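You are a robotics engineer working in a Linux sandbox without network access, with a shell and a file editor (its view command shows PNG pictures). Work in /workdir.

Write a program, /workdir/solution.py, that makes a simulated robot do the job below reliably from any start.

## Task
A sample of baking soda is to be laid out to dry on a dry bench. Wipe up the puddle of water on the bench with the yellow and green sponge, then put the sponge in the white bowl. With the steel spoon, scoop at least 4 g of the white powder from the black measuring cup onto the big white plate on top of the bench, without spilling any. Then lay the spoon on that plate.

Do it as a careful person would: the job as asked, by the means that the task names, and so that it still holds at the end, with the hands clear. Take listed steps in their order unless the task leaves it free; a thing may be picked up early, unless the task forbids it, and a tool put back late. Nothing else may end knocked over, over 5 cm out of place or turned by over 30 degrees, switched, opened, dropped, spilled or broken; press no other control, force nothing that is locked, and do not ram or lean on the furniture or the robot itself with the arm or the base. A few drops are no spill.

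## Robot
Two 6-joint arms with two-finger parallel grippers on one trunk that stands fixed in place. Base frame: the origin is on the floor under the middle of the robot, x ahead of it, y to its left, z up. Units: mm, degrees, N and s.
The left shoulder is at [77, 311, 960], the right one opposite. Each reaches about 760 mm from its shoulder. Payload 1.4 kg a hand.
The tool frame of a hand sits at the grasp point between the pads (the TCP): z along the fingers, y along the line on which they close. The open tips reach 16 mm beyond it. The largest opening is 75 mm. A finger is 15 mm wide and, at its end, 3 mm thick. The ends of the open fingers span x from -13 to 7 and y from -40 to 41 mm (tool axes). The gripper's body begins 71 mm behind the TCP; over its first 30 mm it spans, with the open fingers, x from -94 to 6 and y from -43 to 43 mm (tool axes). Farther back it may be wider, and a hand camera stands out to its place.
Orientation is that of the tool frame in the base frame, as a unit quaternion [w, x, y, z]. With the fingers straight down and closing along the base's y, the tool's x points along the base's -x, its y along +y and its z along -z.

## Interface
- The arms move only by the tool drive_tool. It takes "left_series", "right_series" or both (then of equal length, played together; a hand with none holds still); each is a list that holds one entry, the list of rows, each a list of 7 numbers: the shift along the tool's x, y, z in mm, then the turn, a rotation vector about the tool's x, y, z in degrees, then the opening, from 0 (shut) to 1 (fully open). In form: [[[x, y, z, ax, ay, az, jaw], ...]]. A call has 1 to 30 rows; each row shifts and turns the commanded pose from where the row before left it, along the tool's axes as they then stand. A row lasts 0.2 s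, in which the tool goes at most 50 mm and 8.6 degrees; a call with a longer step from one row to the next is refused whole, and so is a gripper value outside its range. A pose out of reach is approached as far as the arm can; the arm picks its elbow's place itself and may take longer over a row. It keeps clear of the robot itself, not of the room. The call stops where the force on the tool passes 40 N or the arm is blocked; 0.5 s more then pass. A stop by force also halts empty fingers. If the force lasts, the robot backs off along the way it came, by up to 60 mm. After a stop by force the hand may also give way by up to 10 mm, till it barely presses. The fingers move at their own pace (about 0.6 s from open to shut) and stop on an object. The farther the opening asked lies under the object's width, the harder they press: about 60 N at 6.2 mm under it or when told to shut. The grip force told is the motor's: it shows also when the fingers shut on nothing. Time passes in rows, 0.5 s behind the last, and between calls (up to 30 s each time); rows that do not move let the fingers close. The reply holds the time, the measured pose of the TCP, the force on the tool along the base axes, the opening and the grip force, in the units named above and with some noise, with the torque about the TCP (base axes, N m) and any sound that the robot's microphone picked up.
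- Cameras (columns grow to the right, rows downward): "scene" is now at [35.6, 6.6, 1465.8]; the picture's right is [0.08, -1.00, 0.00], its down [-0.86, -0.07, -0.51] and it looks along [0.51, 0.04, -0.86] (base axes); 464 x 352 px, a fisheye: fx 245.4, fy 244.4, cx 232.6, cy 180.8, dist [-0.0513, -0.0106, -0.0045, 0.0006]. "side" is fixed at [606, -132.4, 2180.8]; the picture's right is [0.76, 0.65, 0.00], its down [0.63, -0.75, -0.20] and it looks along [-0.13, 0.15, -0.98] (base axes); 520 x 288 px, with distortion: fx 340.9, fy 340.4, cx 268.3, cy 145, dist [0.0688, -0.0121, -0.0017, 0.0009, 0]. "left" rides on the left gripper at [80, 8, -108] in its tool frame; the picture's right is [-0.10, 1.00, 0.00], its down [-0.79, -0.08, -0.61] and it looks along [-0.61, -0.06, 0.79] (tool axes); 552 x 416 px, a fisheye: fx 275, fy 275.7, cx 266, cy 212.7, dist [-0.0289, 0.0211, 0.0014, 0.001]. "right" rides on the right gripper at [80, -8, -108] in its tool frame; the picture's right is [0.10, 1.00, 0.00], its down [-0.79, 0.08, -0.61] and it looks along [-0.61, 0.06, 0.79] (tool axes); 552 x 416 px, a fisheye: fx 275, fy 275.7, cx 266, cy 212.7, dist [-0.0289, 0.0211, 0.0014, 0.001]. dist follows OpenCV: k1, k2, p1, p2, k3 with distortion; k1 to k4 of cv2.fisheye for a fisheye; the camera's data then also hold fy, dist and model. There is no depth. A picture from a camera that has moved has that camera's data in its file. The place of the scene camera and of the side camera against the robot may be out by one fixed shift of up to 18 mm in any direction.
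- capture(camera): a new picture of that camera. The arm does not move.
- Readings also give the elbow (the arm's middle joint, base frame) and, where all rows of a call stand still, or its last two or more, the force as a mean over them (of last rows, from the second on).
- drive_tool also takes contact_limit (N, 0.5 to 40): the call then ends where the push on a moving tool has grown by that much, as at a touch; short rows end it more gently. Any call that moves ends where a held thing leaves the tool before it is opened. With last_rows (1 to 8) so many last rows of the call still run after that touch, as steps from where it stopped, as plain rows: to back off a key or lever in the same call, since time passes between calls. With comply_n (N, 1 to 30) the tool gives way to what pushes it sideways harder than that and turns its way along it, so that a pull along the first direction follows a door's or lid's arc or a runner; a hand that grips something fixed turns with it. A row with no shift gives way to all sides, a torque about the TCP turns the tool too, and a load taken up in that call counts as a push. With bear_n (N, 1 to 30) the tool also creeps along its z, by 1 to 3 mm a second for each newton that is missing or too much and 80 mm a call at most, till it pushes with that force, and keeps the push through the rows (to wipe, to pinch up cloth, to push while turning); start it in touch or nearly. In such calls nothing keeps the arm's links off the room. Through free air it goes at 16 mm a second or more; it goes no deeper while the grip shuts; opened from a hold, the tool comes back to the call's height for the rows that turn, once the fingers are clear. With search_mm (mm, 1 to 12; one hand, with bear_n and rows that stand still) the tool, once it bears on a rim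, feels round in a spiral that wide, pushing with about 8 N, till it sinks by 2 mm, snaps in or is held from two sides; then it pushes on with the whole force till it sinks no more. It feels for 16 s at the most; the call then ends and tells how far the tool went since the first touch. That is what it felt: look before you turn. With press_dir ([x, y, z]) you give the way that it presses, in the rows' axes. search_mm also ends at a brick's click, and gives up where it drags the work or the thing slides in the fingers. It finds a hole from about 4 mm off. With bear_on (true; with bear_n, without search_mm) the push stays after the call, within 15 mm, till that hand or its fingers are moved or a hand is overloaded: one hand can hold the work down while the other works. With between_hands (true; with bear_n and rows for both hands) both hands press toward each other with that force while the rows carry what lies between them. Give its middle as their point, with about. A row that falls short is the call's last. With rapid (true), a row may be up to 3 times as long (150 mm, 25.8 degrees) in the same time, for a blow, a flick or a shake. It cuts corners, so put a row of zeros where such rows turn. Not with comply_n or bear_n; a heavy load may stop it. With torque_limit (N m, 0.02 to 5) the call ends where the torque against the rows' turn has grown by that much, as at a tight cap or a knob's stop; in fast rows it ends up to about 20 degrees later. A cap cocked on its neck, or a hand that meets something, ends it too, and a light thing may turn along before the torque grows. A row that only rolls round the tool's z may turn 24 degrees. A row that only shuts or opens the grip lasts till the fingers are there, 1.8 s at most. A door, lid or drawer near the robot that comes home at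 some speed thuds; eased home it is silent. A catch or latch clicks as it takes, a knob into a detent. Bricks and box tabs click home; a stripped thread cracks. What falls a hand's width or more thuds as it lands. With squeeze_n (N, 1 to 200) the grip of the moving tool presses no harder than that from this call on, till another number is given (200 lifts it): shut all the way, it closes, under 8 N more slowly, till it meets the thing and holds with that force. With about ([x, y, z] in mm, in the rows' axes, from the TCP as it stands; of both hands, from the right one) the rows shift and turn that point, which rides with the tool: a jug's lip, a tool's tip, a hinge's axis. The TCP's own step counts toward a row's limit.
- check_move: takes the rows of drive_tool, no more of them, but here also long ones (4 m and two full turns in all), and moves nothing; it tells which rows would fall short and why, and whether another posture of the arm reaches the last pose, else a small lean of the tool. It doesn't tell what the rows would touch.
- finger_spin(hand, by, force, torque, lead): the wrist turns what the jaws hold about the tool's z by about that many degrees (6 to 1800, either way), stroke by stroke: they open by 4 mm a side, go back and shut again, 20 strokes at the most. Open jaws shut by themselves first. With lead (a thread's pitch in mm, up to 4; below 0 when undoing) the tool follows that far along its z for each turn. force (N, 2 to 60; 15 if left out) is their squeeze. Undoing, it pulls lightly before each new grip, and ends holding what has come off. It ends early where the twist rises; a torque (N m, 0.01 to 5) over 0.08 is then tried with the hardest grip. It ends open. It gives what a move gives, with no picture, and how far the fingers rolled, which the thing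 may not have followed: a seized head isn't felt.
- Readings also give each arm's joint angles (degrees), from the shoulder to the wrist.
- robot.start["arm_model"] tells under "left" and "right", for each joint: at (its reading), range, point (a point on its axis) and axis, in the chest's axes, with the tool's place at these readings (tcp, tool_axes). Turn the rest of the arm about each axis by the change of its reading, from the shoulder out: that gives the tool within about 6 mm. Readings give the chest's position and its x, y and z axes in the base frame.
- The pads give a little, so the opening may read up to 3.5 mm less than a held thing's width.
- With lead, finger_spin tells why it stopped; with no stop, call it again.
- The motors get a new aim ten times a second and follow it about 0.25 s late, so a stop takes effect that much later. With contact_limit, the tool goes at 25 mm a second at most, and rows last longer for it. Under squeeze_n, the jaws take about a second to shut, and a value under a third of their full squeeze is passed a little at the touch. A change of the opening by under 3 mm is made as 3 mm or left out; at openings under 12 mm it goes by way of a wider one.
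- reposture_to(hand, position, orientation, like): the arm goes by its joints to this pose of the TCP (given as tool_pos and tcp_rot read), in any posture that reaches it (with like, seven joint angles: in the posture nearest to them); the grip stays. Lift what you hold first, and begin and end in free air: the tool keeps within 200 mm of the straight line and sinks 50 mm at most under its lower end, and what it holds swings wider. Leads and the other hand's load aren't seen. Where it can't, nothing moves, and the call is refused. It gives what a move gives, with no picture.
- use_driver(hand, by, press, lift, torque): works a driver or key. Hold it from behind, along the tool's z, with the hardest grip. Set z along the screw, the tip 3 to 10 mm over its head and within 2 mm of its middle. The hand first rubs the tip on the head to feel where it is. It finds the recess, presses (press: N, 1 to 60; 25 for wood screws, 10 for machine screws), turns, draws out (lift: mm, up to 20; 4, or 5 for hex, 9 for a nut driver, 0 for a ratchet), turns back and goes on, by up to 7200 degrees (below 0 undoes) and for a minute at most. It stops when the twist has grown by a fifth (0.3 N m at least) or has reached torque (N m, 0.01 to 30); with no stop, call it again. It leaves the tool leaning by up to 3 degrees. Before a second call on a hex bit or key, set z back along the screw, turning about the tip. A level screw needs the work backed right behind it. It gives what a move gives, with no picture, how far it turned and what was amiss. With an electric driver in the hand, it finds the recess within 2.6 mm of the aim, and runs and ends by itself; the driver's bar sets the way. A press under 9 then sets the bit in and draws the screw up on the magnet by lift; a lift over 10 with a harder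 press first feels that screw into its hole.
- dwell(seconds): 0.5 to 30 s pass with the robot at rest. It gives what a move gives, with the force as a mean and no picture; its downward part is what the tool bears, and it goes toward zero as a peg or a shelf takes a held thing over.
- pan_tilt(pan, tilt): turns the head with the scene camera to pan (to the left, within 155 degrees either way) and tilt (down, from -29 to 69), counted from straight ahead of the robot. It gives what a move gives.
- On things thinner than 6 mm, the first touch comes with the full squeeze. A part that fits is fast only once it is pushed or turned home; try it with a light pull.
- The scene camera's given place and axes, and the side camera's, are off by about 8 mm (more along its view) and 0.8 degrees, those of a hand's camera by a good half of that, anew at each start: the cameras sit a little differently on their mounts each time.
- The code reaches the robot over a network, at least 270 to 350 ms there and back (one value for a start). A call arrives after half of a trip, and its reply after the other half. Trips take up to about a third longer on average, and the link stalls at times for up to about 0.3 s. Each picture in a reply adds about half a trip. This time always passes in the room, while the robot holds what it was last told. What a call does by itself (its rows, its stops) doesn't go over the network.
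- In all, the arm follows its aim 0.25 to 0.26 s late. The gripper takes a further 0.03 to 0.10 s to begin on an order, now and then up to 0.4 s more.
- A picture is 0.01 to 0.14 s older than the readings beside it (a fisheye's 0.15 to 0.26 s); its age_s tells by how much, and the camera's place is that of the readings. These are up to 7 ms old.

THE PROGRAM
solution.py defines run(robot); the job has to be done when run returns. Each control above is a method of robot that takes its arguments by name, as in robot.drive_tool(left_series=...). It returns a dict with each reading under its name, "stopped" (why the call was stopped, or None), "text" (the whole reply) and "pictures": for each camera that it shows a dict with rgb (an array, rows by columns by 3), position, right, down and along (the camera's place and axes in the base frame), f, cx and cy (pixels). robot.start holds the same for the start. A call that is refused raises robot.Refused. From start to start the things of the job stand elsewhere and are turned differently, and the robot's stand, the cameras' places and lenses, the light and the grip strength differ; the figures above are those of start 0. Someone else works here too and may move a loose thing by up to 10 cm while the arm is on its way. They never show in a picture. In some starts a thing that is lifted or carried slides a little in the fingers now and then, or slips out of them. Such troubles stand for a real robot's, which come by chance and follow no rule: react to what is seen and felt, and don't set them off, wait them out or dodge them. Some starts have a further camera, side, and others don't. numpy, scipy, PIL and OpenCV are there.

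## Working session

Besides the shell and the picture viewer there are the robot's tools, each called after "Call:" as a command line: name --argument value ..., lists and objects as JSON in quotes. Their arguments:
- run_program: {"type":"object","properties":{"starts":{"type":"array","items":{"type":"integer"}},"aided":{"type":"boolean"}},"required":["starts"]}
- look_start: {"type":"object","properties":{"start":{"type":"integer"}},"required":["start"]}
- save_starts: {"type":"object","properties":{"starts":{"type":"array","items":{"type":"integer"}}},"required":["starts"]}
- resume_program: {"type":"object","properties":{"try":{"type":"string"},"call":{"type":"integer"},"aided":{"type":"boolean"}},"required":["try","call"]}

Start 0 reads:
time_s: 0.0
left_tool_pos: [259.9, 467.2, 994.3]
left_tcp_rot: [0.0, -0.002, 1.0, 0.004]
left_force: [1.3, 0.0, 0.3]
left_wrist_torque: [-0.01, -0.02, 0.02]
left_finger_gap: 75.0
left_gripper_force: 0.0
left_joint angles: [-34.2, 4.9, 0.0, 96.2, 78.5, 90.4, -34.1]
left_elbow: [95.1, 324.0, 1223.1]
right_tool_pos: [254.9, -100.1, 1018.0]
right_tcp_rot: [0.003, -0.002, 1.0, -0.002]
right_force: [0.1, 0.3, 0.1]
right_wrist_torque: [0.01, -0.06, 0.01]
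right_finger_gap: 75.0
right_gripper_force: 0.1
right_joint angles: [40.2, 9.1, 0.0, 86.0, 84.8, 90.4, 40.0]
right_elbow: [107.0, -259.9, 1221.1]
chest position: [0.1, -0.2, 960.0]
chest axes: [[1.0, -0.0002, 0.0], [0.0002, 1.0, 0.0], [0.0, 0.0, 1.0]]
head pan, tilt: [4.6, 59.4]
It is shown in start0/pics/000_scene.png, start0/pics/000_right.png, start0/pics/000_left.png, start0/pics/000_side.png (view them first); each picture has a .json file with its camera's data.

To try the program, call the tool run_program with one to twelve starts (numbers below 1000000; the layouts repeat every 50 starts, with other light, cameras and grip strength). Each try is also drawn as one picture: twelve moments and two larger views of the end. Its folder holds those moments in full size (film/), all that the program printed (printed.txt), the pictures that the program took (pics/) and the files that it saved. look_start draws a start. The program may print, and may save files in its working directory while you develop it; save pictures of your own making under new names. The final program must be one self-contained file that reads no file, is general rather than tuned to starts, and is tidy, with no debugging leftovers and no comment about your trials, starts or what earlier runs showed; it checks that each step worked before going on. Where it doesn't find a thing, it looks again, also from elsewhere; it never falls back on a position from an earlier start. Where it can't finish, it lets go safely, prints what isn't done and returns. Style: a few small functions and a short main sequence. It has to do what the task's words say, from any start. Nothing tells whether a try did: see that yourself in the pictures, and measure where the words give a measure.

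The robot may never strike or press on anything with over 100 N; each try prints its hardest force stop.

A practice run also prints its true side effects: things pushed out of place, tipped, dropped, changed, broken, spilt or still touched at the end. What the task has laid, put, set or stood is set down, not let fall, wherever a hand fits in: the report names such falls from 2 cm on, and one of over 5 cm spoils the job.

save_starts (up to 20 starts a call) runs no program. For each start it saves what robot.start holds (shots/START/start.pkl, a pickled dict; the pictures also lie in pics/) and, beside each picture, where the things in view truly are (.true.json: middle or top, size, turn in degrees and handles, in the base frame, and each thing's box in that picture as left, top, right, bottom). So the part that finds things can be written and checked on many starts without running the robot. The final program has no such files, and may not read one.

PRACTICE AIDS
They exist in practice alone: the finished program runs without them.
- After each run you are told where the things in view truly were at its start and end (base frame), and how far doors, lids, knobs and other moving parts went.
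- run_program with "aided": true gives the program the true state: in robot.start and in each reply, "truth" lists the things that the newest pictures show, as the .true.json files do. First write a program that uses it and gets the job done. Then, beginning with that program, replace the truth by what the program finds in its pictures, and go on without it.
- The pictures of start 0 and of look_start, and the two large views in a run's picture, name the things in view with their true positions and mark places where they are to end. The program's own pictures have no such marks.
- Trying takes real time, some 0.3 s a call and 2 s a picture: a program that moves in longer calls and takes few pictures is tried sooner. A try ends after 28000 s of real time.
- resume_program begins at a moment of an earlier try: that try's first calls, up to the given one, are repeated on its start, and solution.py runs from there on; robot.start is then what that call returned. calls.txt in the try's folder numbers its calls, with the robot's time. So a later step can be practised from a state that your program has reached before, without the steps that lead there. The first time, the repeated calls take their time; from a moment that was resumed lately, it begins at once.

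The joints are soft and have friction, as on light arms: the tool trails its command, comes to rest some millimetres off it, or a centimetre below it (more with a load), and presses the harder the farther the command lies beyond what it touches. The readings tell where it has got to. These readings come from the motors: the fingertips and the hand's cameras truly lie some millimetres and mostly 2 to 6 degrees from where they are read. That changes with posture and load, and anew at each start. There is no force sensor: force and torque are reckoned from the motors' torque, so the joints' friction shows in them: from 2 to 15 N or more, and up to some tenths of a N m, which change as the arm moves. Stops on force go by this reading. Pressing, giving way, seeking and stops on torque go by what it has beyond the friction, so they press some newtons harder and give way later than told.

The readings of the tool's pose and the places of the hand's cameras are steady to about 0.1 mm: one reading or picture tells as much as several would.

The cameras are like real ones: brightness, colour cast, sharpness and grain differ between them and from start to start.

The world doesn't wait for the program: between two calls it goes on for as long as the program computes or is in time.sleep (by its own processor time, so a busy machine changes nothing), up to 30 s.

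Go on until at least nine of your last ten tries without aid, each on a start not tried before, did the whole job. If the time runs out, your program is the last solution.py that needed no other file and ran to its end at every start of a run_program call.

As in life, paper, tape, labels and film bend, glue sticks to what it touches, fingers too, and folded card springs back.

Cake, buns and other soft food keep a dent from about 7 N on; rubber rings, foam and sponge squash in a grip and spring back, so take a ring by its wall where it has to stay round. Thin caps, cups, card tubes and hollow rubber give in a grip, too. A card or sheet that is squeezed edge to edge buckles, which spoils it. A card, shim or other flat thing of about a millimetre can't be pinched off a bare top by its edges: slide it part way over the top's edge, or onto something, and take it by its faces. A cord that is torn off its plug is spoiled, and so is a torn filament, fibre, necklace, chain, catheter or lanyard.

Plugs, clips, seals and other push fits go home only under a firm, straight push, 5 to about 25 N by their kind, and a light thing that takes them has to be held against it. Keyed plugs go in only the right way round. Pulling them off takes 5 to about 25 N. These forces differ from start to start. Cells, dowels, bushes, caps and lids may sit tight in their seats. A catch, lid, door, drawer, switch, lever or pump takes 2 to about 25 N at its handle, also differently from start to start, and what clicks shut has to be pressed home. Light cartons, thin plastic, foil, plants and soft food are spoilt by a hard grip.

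```bash
cd /workdir; ls -laR . | head -60; nproc; free -g; python3 -c "import numpy, scipy, cv2, PIL; print(numpy.__version__, scipy.__version__, cv2.__version__, PIL.__version__)"; python3 --version
```

```text
.:
total 16
drwxr-xr-x  4 agent agent 4096 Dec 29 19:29 .
drwxr-xr-x 22 root  root  4096 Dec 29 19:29 ..
drwxr-xr-x  2 agent agent 4096 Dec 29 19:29 pics
drwxr-xr-x  3 agent agent 4096 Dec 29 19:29 start0

./pics:
total 8
drwxr-xr-x 2 agent agent 4096 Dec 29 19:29 .
drwxr-xr-x 4 agent agent 4096 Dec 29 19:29 ..

./start0:
total 12
drwxr-xr-x 3 agent agent 4096 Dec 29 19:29 .
drwxr-xr-x 4 agent agent 4096 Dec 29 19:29 ..
drwxr-xr-x 2 agent agent 4096 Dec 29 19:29 pics

./start0/pics:
total 1144
drwxr-xr-x 2 agent agent   4096 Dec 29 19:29 .
drwxr-xr-x 3 agent agent   4096 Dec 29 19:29 ..
-rw-r--r-- 1 agent agent    272 Jan  1  1970 000_left.json
-rw-r--r-- 1 agent agent 297992 Jan  1  1970 000_left.png
-rw-r--r-- 1 agent agent    271 Jan  1  1970 000_right.json
-rw-r--r-- 1 agent agent 328548 Jan  1  1970 000_right.png
-rw-r--r-- 1 agent agent    270 Jan  1  1970 000_scene.json
-rw-r--r-- 1 agent agent 236520 Jan  1  1970 000_scene.png
-rw-r--r-- 1 agent agent    275 Jan  1  1970 000_side.json
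-rw-r--r-- 1 agent agent 274982 Jan  1  1970 000_side.png
2
               total        used        free      shared  buff/cache   available
Mem:               3           0           3           0           0           3
Swap:              0           0           0
2.3.5 1.16.1 4.12.0 12.3.0
Python 3.13.15
```

View /workdir/start0/pics/000_scene.png

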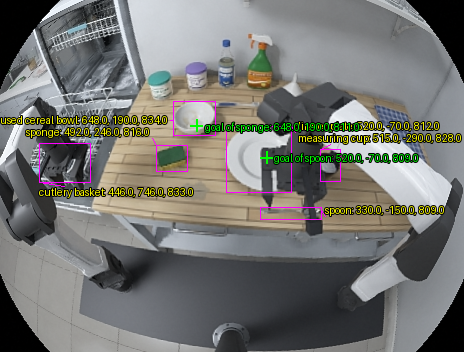

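View /workdir/start0/pics/000_right.png

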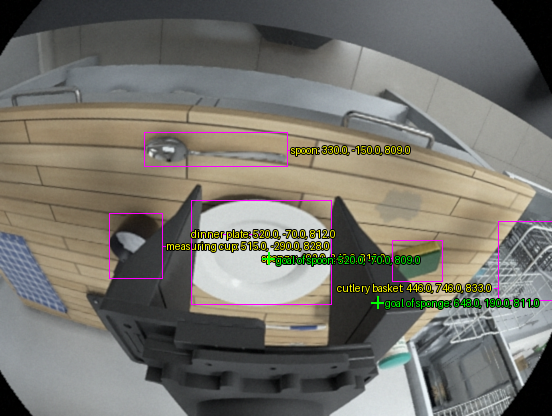

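View /workdir/start0/pics/000_left.png

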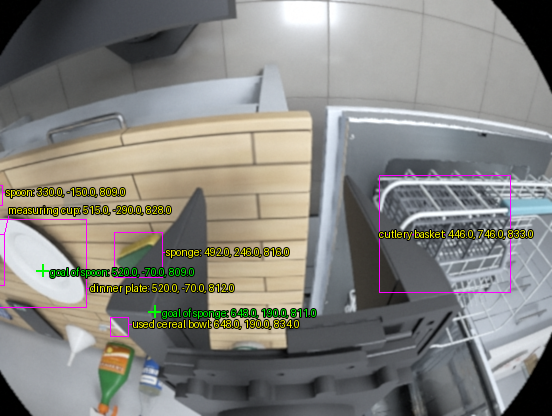

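View /workdir/start0/pics/000_side.png

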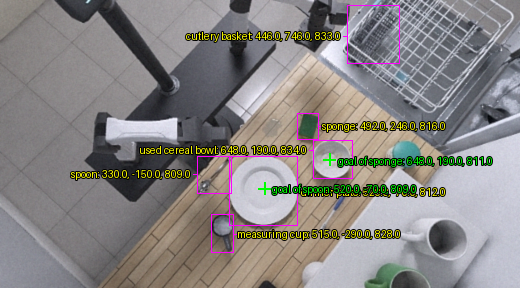

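Call:
save_starts --starts '[0,1,2,3,4,5,6,7,8,9,10,11,12,13,14,15,16,17,18,19]'

```text
shots/0: start.pkl, pics/000_scene.true.json, pics/000_right.true.json, pics/000_left.true.json, pics/000_side.true.json
shots/1: start.pkl, pics/000_scene.true.json, pics/000_right.true.json, pics/000_left.true.json, pics/000_side.true.json
shots/2: start.pkl, pics/000_scene.true.json, pics/000_right.true.json, pics/000_left.true.json, pics/000_side.true.json
shots/3: start.pkl, pics/000_scene.true.json, pics/000_right.true.json, pics/000_left.true.json, pics/000_side.true.json
shots/4: start.pkl, pics/000_scene.true.json, pics/000_right.true.json, pics/000_left.true.json, pics/000_side.true.json
shots/5: start.pkl, pics/000_scene.true.json, pics/000_right.true.json, pics/000_left.true.json, pics/000_side.true.json
shots/6: start.pkl, pics/000_scene.true.json, pics/000_right.true.json, pics/000_left.true.json, pics/000_side.true.json
shots/7: start.pkl, pics/000_scene.true.json, pics/000_right.true.json, pics/000_left.true.json, pics/000_side.true.json
shots/8: start.pkl, pics/000_scene.true.json, pics/000_right.true.json, pics/000_left.true.json, pics/000_side.true.json
shots/9: start.pkl, pics/000_scene.true.json, pics/000_right.true.json, pics/000_left.true.json, pics/000_side.true.json
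shots/10: start.pkl, pics/000_scene.true.json, pics/000_right.true.json, pics/000_left.true.json, pics/000_side.true.json
shots/11: start.pkl, pics/000_scene.true.json, pics/000_right.true.json, pics/000_left.true.json, pics/000_side.true.json
shots/12: start.pkl, pics/000_scene.true.json, pics/000_right.true.json, pics/000_left.true.json, pics/000_side.true.json
shots/13: start.pkl, pics/000_scene.true.json, pics/000_right.true.json, pics/000_left.true.json, pics/000_side.true.json
shots/14: start.pkl, pics/000_scene.true.json, pics/000_right.true.json, pics/000_left.true.json, pics/000_side.true.json
shots/15: start.pkl, pics/000_scene.true.json, pics/000_right.true.json, pics/000_left.true.json, pics/000_side.true.json
shots/16: start.pkl, pics/000_scene.true.json, pics/000_right.true.json, pics/000_left.true.json, pics/000_side.true.json
shots/17: start.pkl, pics/000_scene.true.json, pics/000_right.true.json, pics/000_left.true.json, pics/000_side.true.json
shots/18: start.pkl, pics/000_scene.true.json, pics/000_right.true.json, pics/000_left.true.json, pics/000_side.true.json
shots/19: start.pkl, pics/000_scene.true.json, pics/000_right.true.json, pics/000_left.true.json, pics/000_side.true.json
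```

```bash
cd /workdir; cat start0/pics/*.json; ls -R shots | head -40
```

```text
{"position": [181.1, 472.6, 1102.0], "right": [0.0943, 0.9955, 0.0083], "down": [0.7865, -0.0797, 0.6125], "along": [0.6104, -0.0513, -0.7904], "f": 275.0, "cx": 266.0, "cy": 212.7, "fy": 275.7, "dist": [-0.0289, 0.0211, 0.0014, 0.001], "model": "fisheye", "age_s": 0.185}{"position": [174.0, -108.6, 1125.8], "right": [-0.1004, 0.995, -0.0056], "down": [0.7817, 0.0823, 0.6181], "along": [0.6154, 0.0578, -0.786], "f": 275.0, "cx": 266.0, "cy": 212.7, "fy": 275.7, "dist": [-0.0289, 0.0211, 0.0014, 0.001], "model": "fisheye", "age_s": 0.212}{"position": [35.6, 6.6, 1465.8], "right": [0.0805, -0.9968, 0.0], "down": [-0.8577, -0.0693, -0.5094], "along": [0.5077, 0.041, -0.8605], "f": 245.4, "cx": 232.6, "cy": 180.8, "fy": 244.4, "dist": [-0.0513, -0.0106, -0.0045, 0.0006], "model": "fisheye", "age_s": 0.168}{"position": [606.0, -132.4, 2180.8], "right": [0.7621, 0.6474, 0.0], "down": [0.6349, -0.7474, -0.1956], "along": [-0.1267, 0.1491, -0.9807], "f": 340.9, "cx": 268.3, "cy": 145.0, "fy": 340.4, "dist": [0.0688, -0.0121, -0.0017, 0.0009, 0], "model": "radial", "age_s": 0.023}shots:
0
1
10
11
12
13
14
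15
16
17
18
19
2
3
4
5
6
7
8
9

shots/0:
pics
start.pkl

shots/0/pics:
000_left.json
000_left.png
000_left.true.json
000_right.json
000_right.png
000_right.true.json
000_scene.json
000_scene.png
000_scene.true.json
000_side.json
000_side.png
000_side.true.json
```

Call:
save_starts --starts '[20,21,22,23,24,25,26,27,28,29,30,31,32,33,34,35,36,37,38,39]'

```text
shots/20: start.pkl, pics/000_scene.true.json, pics/000_right.true.json, pics/000_left.true.json, pics/000_side.true.json
shots/21: start.pkl, pics/000_scene.true.json, pics/000_right.true.json, pics/000_left.true.json, pics/000_side.true.json
shots/22: start.pkl, pics/000_scene.true.json, pics/000_right.true.json, pics/000_left.true.json, pics/000_side.true.json
shots/23: start.pkl, pics/000_scene.true.json, pics/000_right.true.json, pics/000_left.true.json, pics/000_side.true.json
shots/24: start.pkl, pics/000_scene.true.json, pics/000_right.true.json, pics/000_left.true.json, pics/000_side.true.json
shots/25: start.pkl, pics/000_scene.true.json, pics/000_right.true.json, pics/000_left.true.json, pics/000_side.true.json
shots/26: start.pkl, pics/000_scene.true.json, pics/000_right.true.json, pics/000_left.true.json, pics/000_side.true.json
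shots/27: start.pkl, pics/000_scene.true.json, pics/000_right.true.json, pics/000_left.true.json, pics/000_side.true.json
shots/28: start.pkl, pics/000_scene.true.json, pics/000_right.true.json, pics/000_left.true.json, pics/000_side.true.json
shots/29: start.pkl, pics/000_scene.true.json, pics/000_right.true.json, pics/000_left.true.json, pics/000_side.true.json
shots/30: start.pkl, pics/000_scene.true.json, pics/000_right.true.json, pics/000_left.true.json, pics/000_side.true.json
shots/31: start.pkl, pics/000_scene.true.json, pics/000_right.true.json, pics/000_left.true.json, pics/000_side.true.json
shots/32: start.pkl, pics/000_scene.true.json, pics/000_right.true.json, pics/000_left.true.json, pics/000_side.true.json
shots/33: start.pkl, pics/000_scene.true.json, pics/000_right.true.json, pics/000_left.true.json, pics/000_side.true.json
shots/34: start.pkl, pics/000_scene.true.json, pics/000_right.true.json, pics/000_left.true.json, pics/000_side.true.json
shots/35: start.pkl, pics/000_scene.true.json, pics/000_right.true.json, pics/000_left.true.json, pics/000_side.true.json
shots/36: start.pkl, pics/000_scene.true.json, pics/000_right.true.json, pics/000_left.true.json, pics/000_side.true.json
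shots/37: start.pkl, pics/000_scene.true.json, pics/000_right.true.json, pics/000_left.true.json, pics/000_side.true.json
shots/38: start.pkl, pics/000_scene.true.json, pics/000_right.true.json, pics/000_left.true.json, pics/000_side.true.json
shots/39: start.pkl, pics/000_scene.true.json, pics/000_right.true.json, pics/000_left.true.json, pics/000_side.true.json
```

```bash
cd /workdir; cat shots/0/pics/000_scene.true.json; echo; cat shots/0/pics/000_side.true.json; echo; python3 -c "
import pickle
s=pickle.load(open('shots/0/start.pkl','rb'))
for k,v in s.items():
    if k=='pictures':
        for c,p in v.items(): print(c,{a:(b if a!='rgb' else b.shape) for a,b in p.items()})
    else: print(k,':',v)
"
```

```text
{"time_s": 0.0, "things": [{"name": "sponge", "centre": [492.0, 246.0, 816.0], "corners": [[538.0, 217.0, 803.0], [501.0, 299.0, 803.0], [446.0, 274.0, 803.0], [483.0, 193.0, 817.0]], "top_z": 832.0, "box": [156, 145, 187, 171]}, {"name": "used cereal bowl", "centre": [648.0, 190.0, 834.0], "size": [150.0, 148.0, 68.0], "yaw": -105.0, "tilt": 0, "foot_top_z": [800.0, 868.0], "box": [173, 101, 215, 135]}, {"name": "spoon", "centre": [330.0, -150.0, 809.0], "size": [189.0, 39.0, 18.0], "yaw": -90.0, "tilt": 0, "foot_top_z": [800.0, 818.0], "handles": [[330.0, -124.0, 808.0]], "box": [260, 207, 321, 219]}, {"name": "measuring cup", "centre": [515.0, -290.0, 828.0], "size": [140.0, 81.0, 55.0], "yaw": -31.0, "tilt": 0, "foot_top_z": [800.0, 855.0], "handles": [[554.0, -313.0, 852.0]], "box": [320, 149, 340, 181]}, {"name": "dinner plate", "centre": [520.0, -70.0, 812.0], "size": [270.0, 266.0, 25.0], "yaw": -90.0, "tilt": 0, "foot_top_z": [800.0, 825.0], "box": [226, 126, 291, 192]}, {"name": "cutlery basket", "centre": [446.0, 746.0, 833.0], "size": [91.0, 210.0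, 182.0], "yaw": 0.0, "tilt": 0, "foot_top_z": [741.0, 924.0], "handles": [[446.0, 746.0, 917.0]], "box": [39, 143, 90, 182]}]}
{"time_s": 0.0, "things": [{"name": "sponge", "centre": [492.0, 246.0, 816.0], "corners": [[538.0, 217.0, 803.0], [501.0, 299.0, 803.0], [446.0, 274.0, 803.0], [483.0, 193.0, 817.0]], "top_z": 832.0, "box": [297, 113, 318, 139]}, {"name": "used cereal bowl", "centre": [648.0, 190.0, 834.0], "size": [150.0, 148.0, 68.0], "yaw": -105.0, "tilt": 0, "foot_top_z": [800.0, 868.0], "box": [313, 140, 352, 178]}, {"name": "spoon", "centre": [330.0, -150.0, 809.0], "size": [189.0, 39.0, 18.0], "yaw": -90.0, "tilt": 0, "foot_top_z": [800.0, 818.0], "handles": [[330.0, -124.0, 808.0]], "box": [197, 156, 231, 193]}, {"name": "measuring cup", "centre": [515.0, -290.0, 828.0], "size": [140.0, 81.0, 55.0], "yaw": -31.0, "tilt": 0, "foot_top_z": [800.0, 855.0], "handles": [[554.0, -313.0, 852.0]], "box": [211, 214, 233, 252]}, {"name": "dinner plate", "centre": [520.0, -70.0, 812.0], "size": [270.0, 266.0, 25.0], "yaw": -90.0, "tilt": 0, "foot_top_z": [800.0, 825.0], "box": [229, 156, 297, 225]}, {"name": "cutlery basket", "centre": [446.0, 746.0, 833.0], "size": [91.0, 210.0, 182.0], "yaw": 0.0, "tilt": 0, "foot_top_z": [741.0, 924.0], "handles": [[446.0, 746.0, 917.0]], "box": [347, 5, 399, 63]}]}
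stopped : None
text : time_s: 0.0
left_tool_pos: [259.9, 467.2, 994.3]
left_tcp_rot: [0.0, -0.002, 1.0, 0.004]
left_force: [1.3, 0.0, 0.3]
left_wrist_torque: [-0.01, -0.02, 0.02]
left_finger_gap: 75.0
left_gripper_force: 0.0
left_joint angles: [-34.2, 4.9, 0.0, 96.2, 78.5, 90.4, -34.1]
left_elbow: [95.1, 324.0, 1223.1]
right_tool_pos: [254.9, -100.1, 1018.0]
right_tcp_rot: [0.003, -0.002, 1.0, -0.002]
right_force: [0.1, 0.3, 0.1]
right_wrist_torque: [0.01, -0.06, 0.01]
right_finger_gap: 75.0
right_gripper_force: 0.1
right_joint angles: [40.2, 9.1, 0.0, 86.0, 84.8, 90.4, 40.0]
right_elbow: [107.0, -259.9, 1221.1]
chest position: [0.1, -0.2, 960.0]
chest axes: [[1.0, -0.0002, 0.0], [0.0002, 1.0, 0.0], [0.0, 0.0, 1.0]]
head pan, tilt: [4.6, 59.4]
time_s : 0.0
left_tool_pos : [259.9, 467.2, 994.3]
left_tcp_rot : [0.0, -0.002, 1.0, 0.004]
left_force : [1.3, 0.0, 0.3]
left_wrist_torque : [-0.01, -0.02, 0.02]
left_finger_gap : 75.0
left_gripper_force : 0.0
left_joint angles : [-34.2, 4.9, 0.0, 96.2, 78.5, 90.4, -34.1]
left_elbow : [95.1, 324.0, 1223.1]
right_tool_pos : [254.9, -100.1, 1018.0]
right_tcp_rot : [0.003, -0.002, 1.0, -0.002]
right_force : [0.1, 0.3, 0.1]
right_wrist_torque : [0.01, -0.06, 0.01]
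right_finger_gap : 75.0
right_gripper_force : 0.1
right_joint angles : [40.2, 9.1, 0.0, 86.0, 84.8, 90.4, 40.0]
right_elbow : [107.0, -259.9, 1221.1]
chest position : [0.1, -0.2, 960.0]
chest axes : [[1.0, -0.0002, 0.0], [0.0002, 1.0, 0.0], [0.0, 0.0, 1.0]]
head pan, tilt : [4.6, 59.4]
scene {'position': array([  35.6,    6.6, 1465.8]), 'right': array([ 0.0805, -0.9968,  0.    ]), 'down': array([-0.8577, -0.0693, -0.5094]), 'along': array([ 0.5077,  0.041 , -0.8605]), 'f': 245.4, 'cx': 232.6, 'cy': 180.8, 'fy': 244.4, 'dist': array([-0.0513, -0.0106, -0.0045,  0.0006]), 'model': 'fisheye', 'age_s': 0.168, 'rgb': (352, 464, 3)}
right {'position': array([ 174. , -108.6, 1125.8]), 'right': array([-0.1004,  0.995 , -0.0056]), 'down': array([0.7817, 0.0823, 0.6181]), 'along': array([ 0.6154,  0.0578, -0.786 ]), 'f': 275.0, 'cx': 266.0, 'cy': 212.7, 'fy': 275.7, 'dist': array([-0.0289,  0.0211,  0.0014,  0.001 ]), 'model': 'fisheye', 'age_s': 0.212, 'rgb': (416, 552, 3)}
left {'position': array([ 181.1,  472.6, 1102. ]), 'right': array([0.0943, 0.9955, 0.0083]), 'down': array([ 0.7865, -0.0797,  0.6125]), 'along': array([ 0.6104, -0.0513, -0.7904]), 'f': 275.0, 'cx': 266.0, 'cy': 212.7, 'fy': 275.7, 'dist': array([-0.0289,  0.0211,  0.0014,  0.001 ]), 'model': 'fisheye', 'age_s': 0.185, 'rgb': (416, 552, 3)}
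side {'position': array([ 606. , -132.4, 2180.8]), 'right': array([0.7621, 0.6474, 0.    ]), 'down': array([ 0.6349, -0.7474, -0.1956]), 'along': array([-0.1267,  0.1491, -0.9807]), 'f': 340.9, 'cx': 268.3, 'cy': 145.0, 'fy': 340.4, 'dist': array([ 0.0688, -0.0121, -0.0017,  0.0009,  0.    ]), 'model': 'radial', 'age_s': 0.023, 'rgb': (288, 520, 3)}
arm_model : {'left': {'at': [-34.24, 4.91, 0.0, 96.24, 78.55, 90.44, -34.05], 'range': [[-148.0, 173.0], [-88.0, 118.0], [0.0, 0.0], [2.0, 175.0], [-88.0, 88.0], [2.0, 178.0], [-118.0, 118.0]], 'point': [[60.0, 300.0, -40.9], [76.5, 311.2, 0.0], [76.5, 311.2, 0.0], [95.2, 323.9, 263.0], [303.5, 465.7, 274.6], [336.5, 488.2, 200.8], [303.8, 466.3, 165.3]], 'axis': [[0.0, 0.0, -1.0], [-0.5627, 0.8267, 0.0], [0.0, 0.0, 0.0], [-0.5627, 0.8267, 0.0], [-0.5627, 0.8267, 0.0], [0.8267, 0.5627, 0.0054], [-0.0001, -0.0095, 1.0]], 'slides': [False, False, False, False, False, False, False], 'tcp': [259.9, 467.4, 34.3], 'tool_axes': [[-1.0, -0.0034, -0.0001], [-0.0034, 1.0, 0.0095], [0.0001, 0.0095, -1.0]]}, 'right': {'at': [40.17, 9.09, 0.0, 85.98, 84.77, 90.4, 40.0], 'range': [[-148.0, 173.0], [-88.0, 118.0], [0.0, 0.0], [2.0, 175.0], [-88.0, 88.0], [2.0, 178.0], [-118.0, 118.0]], 'point': [[60.0, -300.0, -40.9], [75.3, -287.1, 0.0], [75.3, -287.1, 0.0], [107.1, -260.2, 260.7], [297.7, -99.3, 298.8], [328.0, -73.7, 224.9], [298.1, -99.3, 189.5]], 'axis': [[0.0, 0.0, 1.0], [-0.6451, 0.7641, 0.0], [0.0, 0.0, 0.0], [-0.6451, 0.7641, 0.0], [-0.6451, 0.7641, 0.0], [-0.7641, -0.6451, -0.0028], [0.0066, -0.0035, -1.0]], 'slides': [False, False, False, False, False, False, False], 'tcp': [254.9, -99.9, 58.2], 'tool_axes': [[-1.0, -0.003, -0.0066], [-0.0029, 1.0, -0.0035], [0.0066, -0.0035, -1.0]]}}
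```

Call:
save_starts --starts '[40,41,42,43,44,45,46,47,48,49]'

```text
shots/40: start.pkl, pics/000_scene.true.json, pics/000_right.true.json, pics/000_left.true.json, pics/000_side.true.json
shots/41: start.pkl, pics/000_scene.true.json, pics/000_right.true.json, pics/000_left.true.json, pics/000_side.true.json
shots/42: start.pkl, pics/000_scene.true.json, pics/000_right.true.json, pics/000_left.true.json, pics/000_side.true.json
shots/43: start.pkl, pics/000_scene.true.json, pics/000_right.true.json, pics/000_left.true.json, pics/000_side.true.json
shots/44: start.pkl, pics/000_scene.true.json, pics/000_right.true.json, pics/000_left.true.json, pics/000_side.true.json
shots/45: start.pkl, pics/000_scene.true.json, pics/000_right.true.json, pics/000_left.true.json, pics/000_side.true.json
shots/46: start.pkl, pics/000_scene.true.json, pics/000_right.true.json, pics/000_left.true.json, pics/000_side.true.json
shots/47: start.pkl, pics/000_scene.true.json, pics/000_right.true.json, pics/000_left.true.json, pics/000_side.true.json
shots/48: start.pkl, pics/000_scene.true.json, pics/000_right.true.json, pics/000_left.true.json, pics/000_side.true.json
shots/49: start.pkl, pics/000_scene.true.json, pics/000_right.true.json, pics/000_left.true.json, pics/000_side.true.json
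```

```bash
cd /workdir; mkdir -p dev out; cat > dev/summ.py <<'E'
import pickle,json,glob,numpy as np
for i in range(50):
    s=pickle.load(open(f'shots/{i}/start.pkl','rb'))
    T={}
    for f in glob.glob(f'shots/{i}/pics/*.true.json'):
        for t in json.load(open(f))['things']: T[t['name']]=t
    o=f"{i:2d} "
    for n in ['sponge','used cereal bowl','spoon','measuring cup','dinner plate']:
        t=T.get(n)
        if t is None: o+=f" {n} NONE"; continue
        o+=f"| {n[:5]} {[int(x) for x in t['centre']]} {t.get('yaw','')} "
    o+=' '+str(set(T)-{'sponge','used cereal bowl','spoon','measuring cup','dinner plate','cutlery basket'})+' '+str('side' in s['pictures'])
    print(o)
E
python3 dev/summ.py
```

```text
 0 | spong [492, 246, 816]  | used  [648, 190, 834] -105.0 | spoon [330, -150, 809] -90.0 | measu [515, -290, 828] -31.0 | dinne [520, -70, 812] -90.0  set() True
 1 | spong [437, 258, 816]  | used  [620, 230, 834] -90.0 | spoon [297, -143, 809] 94.0 | measu [429, -215, 828] -141.0 | dinne [470, 30, 812] -90.0  {'left bench drawer', 'toothbrush'} True
 2 | spong [453, 173, 816]  | used  [620, 180, 834] -90.0 | spoon [270, -126, 809] 84.0 | measu [475, -252, 828] -101.0 | dinne [470, -20, 812] -90.0  {'left bench drawer'} True
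 3 | spong [489, 198, 816]  | used  [670, 180, 834] -90.0 | spoon [309, -199, 809] 94.0 | measu [448, -260, 828] -167.0 | dinne [520, -20, 812] -90.0  set() True
 4 | spong [442, 296, 816]  | used  [620, 330, 834] 87.0 | spoon [270, -73, 809] 106.0 | measu [459, -213, 828] -87.0 | dinne [470, 30, 812] -90.0  {'left bench drawer'} True
 5 | spong [552, 188, 816]  | used  [716, 229, 834] -102.0 | spoon [370, -75, 809] -85.0 | measu [488, -218, 828] 2.0 | dinne [570, -20, 812] -90.0  set() True
 6 | spong [498, 353, 816]  | used  [676, 263, 834] -180.0 | spoon [334, -87, 809] -103.0 | measu [506, -224, 828] -54.0 | dinne [520, 30, 812] -90.0  set() True
 7 | spong [501, 216, 816]  | used  [674, 239, 834] -6.0 | spoon [319, -167, 809] 102.0 | measu [485, -270, 828] -32.0 | dinne [520, -20, 812] -90.0  set() True
 8 | spong [453, 206, 816]  | used  [620, 180, 834] -90.0 | spoon [252, -177, 809] 93.0 | measu [468, -281, 828] -97.0 | dinne [470, -20, 812] -90.0  set() True
 9 | spong [546, 172, 816]  | used  [720, 130, 834] -90.0 | spoon [372, -78, 809] -100.0 | measu [490, -305, 828] -87.0 | dinne [570, -70, 812] -90.0  set() True
10 | spong [502, 241, 816]  | used  [702, 290, 834] -84.0 | spoon [313, -153, 809] 98.0 | measu [496, -278, 828] -83.0 | dinne [520, -20, 812] -90.0  set() True
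11 | spong [567, 197, 816]  | used  [720, 180, 834] -90.0 | spoon [382, -205, 809] 98.0 | measu [527, -249, 828] -4.0 | dinne [570, -20, 812] -90.0  set() True
12 | spong [503, 320, 816]  | used  [720, 180, 834] -90.0 | spoon [404, -118, 809] -90.0 | measu [577, -264, 828] -76.0 | dinne [570, -20, 812] -90.0  {'left bench drawer'} True
13 | spong [532, 288, 816]  | used  [698, 275, 834] -10.0 | spoon [377, -31, 809] -85.0 | measu [593, -188, 828] 22.0 | dinne [570, 30, 812] -90.0  set() True
14 | spong [491, 254, 816]  | used  [670, 130, 834] -90.0 | spoon [330, -150, 809] -90.0 | measu [500, -333, 828] -148.0 | dinne [520, -70, 812] -90.0  set() True
15 | spong [508, 327, 816]  | used  [670, 230, 834] -90.0 | spoon [314, -26, 809] 94.0 | measu [429, -213, 828] -90.0 | dinne [520, 30, 812] -90.0  set() True
16 | spong [518, 200, 816]  | used  [670, 130, 834] -90.0 | spoon [320, -75, 809] -101.0 | measu [515, -302, 828] 70.0 | dinne [520, -70, 812] -90.0  set() True
17 | spong [463, 288, 816]  | used  [628, 228, 834] 91.0 | spoon [280, -100, 809] -90.0 | measu [430, -261, 828] -110.0 | dinne [470, -20, 812] -90.0  {'left bench drawer'} True
18 | spong [505, 310, 816]  | used  [670, 180, 834] -90.0 | spoon [324, -89, 809] -72.0 | measu [497, -263, 828] -124.0 | dinne [520, -20, 812] -90.0  set() True
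19 | spong [474, 129, 816]  | used  [620, 130, 834] -90.0 | spoon [280, -150, 809] -90.0 | measu [318, -340, 828] -117.0 | dinne [470, -70, 812] -90.0  {'left bench drawer'} True
20 | spong [446, 244, 816]  | used  [620, 130, 834] -90.0 | spoon [277, -243, 809] 98.0 | measu [404, -277, 828] 12.0 | dinne [470, -70, 812] -90.0  set() True
21 | spong [446, 301, 816]  | used  [607, 236, 834] -83.0 | spoon [270, -150, 809] 102.0 | measu [469, -282, 828] -88.0 | dinne [470, -20, 812] -90.0  set() True
22 | spong [491, 258, 816]  | used  [635, 277, 834] 90.0 | spoon [321, -80, 809] -73.0 | measu [516, -292, 828] -86.0 | dinne [520, -20, 812] -90.0  set() True
23 | spong [568, 300, 816]  | used  [720, 180, 834] -90.0 | spoon [371, -145, 809] -76.0 | measu [561, -259, 828] 153.0 | dinne [570, -20, 812] -90.0  set() True
24 | spong [569, 179, 816]  | used  [720, 180, 834] -90.0 | spoon [380, -100, 809] -90.0 | measu [503, -247, 828] 30.0 | dinne [570, -20, 812] -90.0  set() True
25 | spong [502, 282, 816]  | used  [670, 230, 834] -90.0 | spoon [333, -149, 809] -82.0 | measu [477, -214, 828] -169.0 | dinne [520, 30, 812] -90.0  set() True
26 | spong [480, 296, 816]  | used  [700, 294, 834] -92.0 | spoon [343, -99, 809] -91.0 | measu [385, -285, 828] -93.0 | dinne [520, -20, 812] -90.0  set() True
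27 | spong [407, 328, 816]  | used  [581, 240, 834] 16.0 | spoon [280, -122, 809] -75.0 | measu [498, -236, 828] 1.0 | dinne [470, -20, 812] -90.0  set() True
28 | spong [451, 255, 816]  | used  [620, 130, 834] -90.0 | spoon [285, -77, 809] -90.0 | measu [478, -299, 828] 16.0 | dinne [470, -70, 812] -90.0  {'left bench drawer'} True
29 | spong [551, 292, 816]  | used  [720, 230, 834] -90.0 | spoon [378, -81, 809] -75.0 | measu [523, -241, 828] -97.0 | dinne [570, 30, 812] -90.0  set() True
30 | spong [536, 319, 816]  | used  [720, 180, 834] -90.0 | spoon [374, -49, 809] -81.0 | measu [485, -285, 828] -60.0 | dinne [570, -20, 812] -90.0  set() True
31 | spong [531, 307, 816]  | used  [724, 318, 834] 149.0 | spoon [380, -144, 809] 75.0 | measu [496, -262, 828] -85.0 | dinne [570, -20, 812] -90.0  set() True
32 | spong [516, 291, 816]  | used  [672, 265, 834] -85.0 | spoon [330, -100, 809] -90.0 | measu [441, -259, 828] -48.0 | dinne [520, -20, 812] -90.0  set() True
33 | spong [504, 333, 816]  | used  [672, 303, 834] 85.0 | spoon [318, 6, 809] -74.0 | measu [442, -165, 828] -3.0 | dinne [520, 30, 812] -90.0  set() True
34 | spong [523, 395, 816]  | used  [670, 230, 834] -90.0 | spoon [323, -61, 809] -100.0 | measu [437, -214, 828] -91.0 | dinne [520, 30, 812] -90.0  set() True
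35 | spong [567, 415, 816]  | used  [686, 261, 834] 7.0 | spoon [384, 35, 809] -93.0 | measu [549, -222, 828] -12.0 | dinne [570, 30, 812] -90.0  set() True
36 | spong [410, 300, 816]  | used  [574, 263, 834] -114.0 | spoon [250, -166, 809] 94.0 | measu [410, -276, 828] -83.0 | dinne [470, -20, 812] -90.0  {'left bench drawer'} True
37 | spong [504, 240, 816]  | used  [663, 214, 834] 7.0 | spoon [330, -189, 809] 100.0 | measu [496, -260, 828] -141.0 | dinne [520, -20, 812] -90.0  set() True
38 | spong [510, 263, 816]  | used  [670, 180, 834] -90.0 | spoon [336, -87, 809] -99.0 | measu [442, -281, 828] -58.0 | dinne [520, -20, 812] -90.0  set() True
39 | spong [532, 310, 816]  | used  [688, 253, 834] -82.0 | spoon [375, -80, 809] -86.0 | measu [506, -261, 828] 170.0 | dinne [570, -20, 812] -90.0  set() True
40 | spong [544, 298, 816]  | used  [720, 180, 834] -90.0 | spoon [394, -109, 809] -93.0 | measu [564, -244, 828] 32.0 | dinne [570, -20, 812] -90.0  set() True
41 | spong [575, 335, 816]  | used  [720, 180, 834] -90.0 | spoon [361, -54, 809] -76.0 | measu [526, -255, 828] -77.0 | dinne [570, -20, 812] -90.0  {'left bench drawer'} True
42 | spong [450, 203, 816]  | used  [624, 154, 834] -178.0 | spoon [280, -150, 809] -90.0 | measu [381, -314, 828] -9.0 | dinne [470, -70, 812] -90.0  set() True
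43 | spong [459, 315, 816]  | used  [639, 243, 834] 161.0 | spoon [350, -152, 809] 86.0 | measu [509, -261, 828] -53.0 | dinne [527, -4, 812] 89.0  set() True
44 | spong [451, 186, 816]  | used  [634, 320, 834] -11.0 | spoon [262, -81, 809] -76.0 | measu [328, -270, 828] -173.0 | dinne [470, -20, 812] -90.0  {'left bench drawer'} True
45 | spong [439, 340, 816]  | used  [626, 249, 834] -93.0 | spoon [280, -50, 809] -90.0 | measu [307, -222, 828] -160.0 | dinne [465, -10, 812] -2.0  set() True
46 | spong [470, 299, 816]  | used  [647, 160, 834] 172.0 | spoon [330, -150, 809] -90.0 | measu [454, -293, 828] 11.0 | dinne [520, -70, 812] -90.0  {'left bench drawer'} True
47 | spong [436, 313, 816]  | used  [620, 180, 834] -90.0 | spoon [286, -138, 809] 91.0 | measu [417, -258, 828] -53.0 | dinne [470, -20, 812] -90.0  set() True
48 | spong [500, 364, 816]  | used  [670, 180, 834] -90.0 | spoon [330, -100, 809] -90.0 | measu [468, -281, 828] -17.0 | dinne [520, -20, 812] -90.0  set() True
49 | spong [424, 272, 816]  | used  [588, 250, 834] 13.0 | spoon [260, -187, 809] -79.0 | measu [463, -324, 828] 0.0 | dinne [470, -70, 812] -90.0  set() True
```

```bash
cd /workdir; cat > dev/mont.py <<'E'
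import pickle,sys,numpy as np,cv2
cam=sys.argv[1]; ids=[int(a) for a in sys.argv[3:]]
ims=[]
for i in ids:
    s=pickle.load(open(f'shots/{i}/start.pkl','rb'))
    im=s['pictures'][cam]['rgb'][:,:,::-1].copy()
    cv2.putText(im,str(i),(5,20),0,0.7,(0,0,255),2)
    ims.append(im)
H=max(i.shape[0] for i in ims);W=max(i.shape[1] for i in ims)
n=4
rows=(len(ims)+n-1)//n
M=np.zeros((rows*H,n*W,3),np.uint8)
for k,im in enumerate(ims):
    M[k//n*H:k//n*H+im.shape[0],k%n*W:k%n*W+im.shape[1]]=im
cv2.imwrite(sys.argv[2],M)
E
python3 dev/mont.py scene out/m1.png $(seq 0 15); python3 dev/mont.py scene out/m2.png $(seq 16 31);  python3 dev/mont.py side out/m3.png $(seq 0 15); python3 dev/mont.py right out/m4.png $(seq 0 11)
```

```text
(no output)
```

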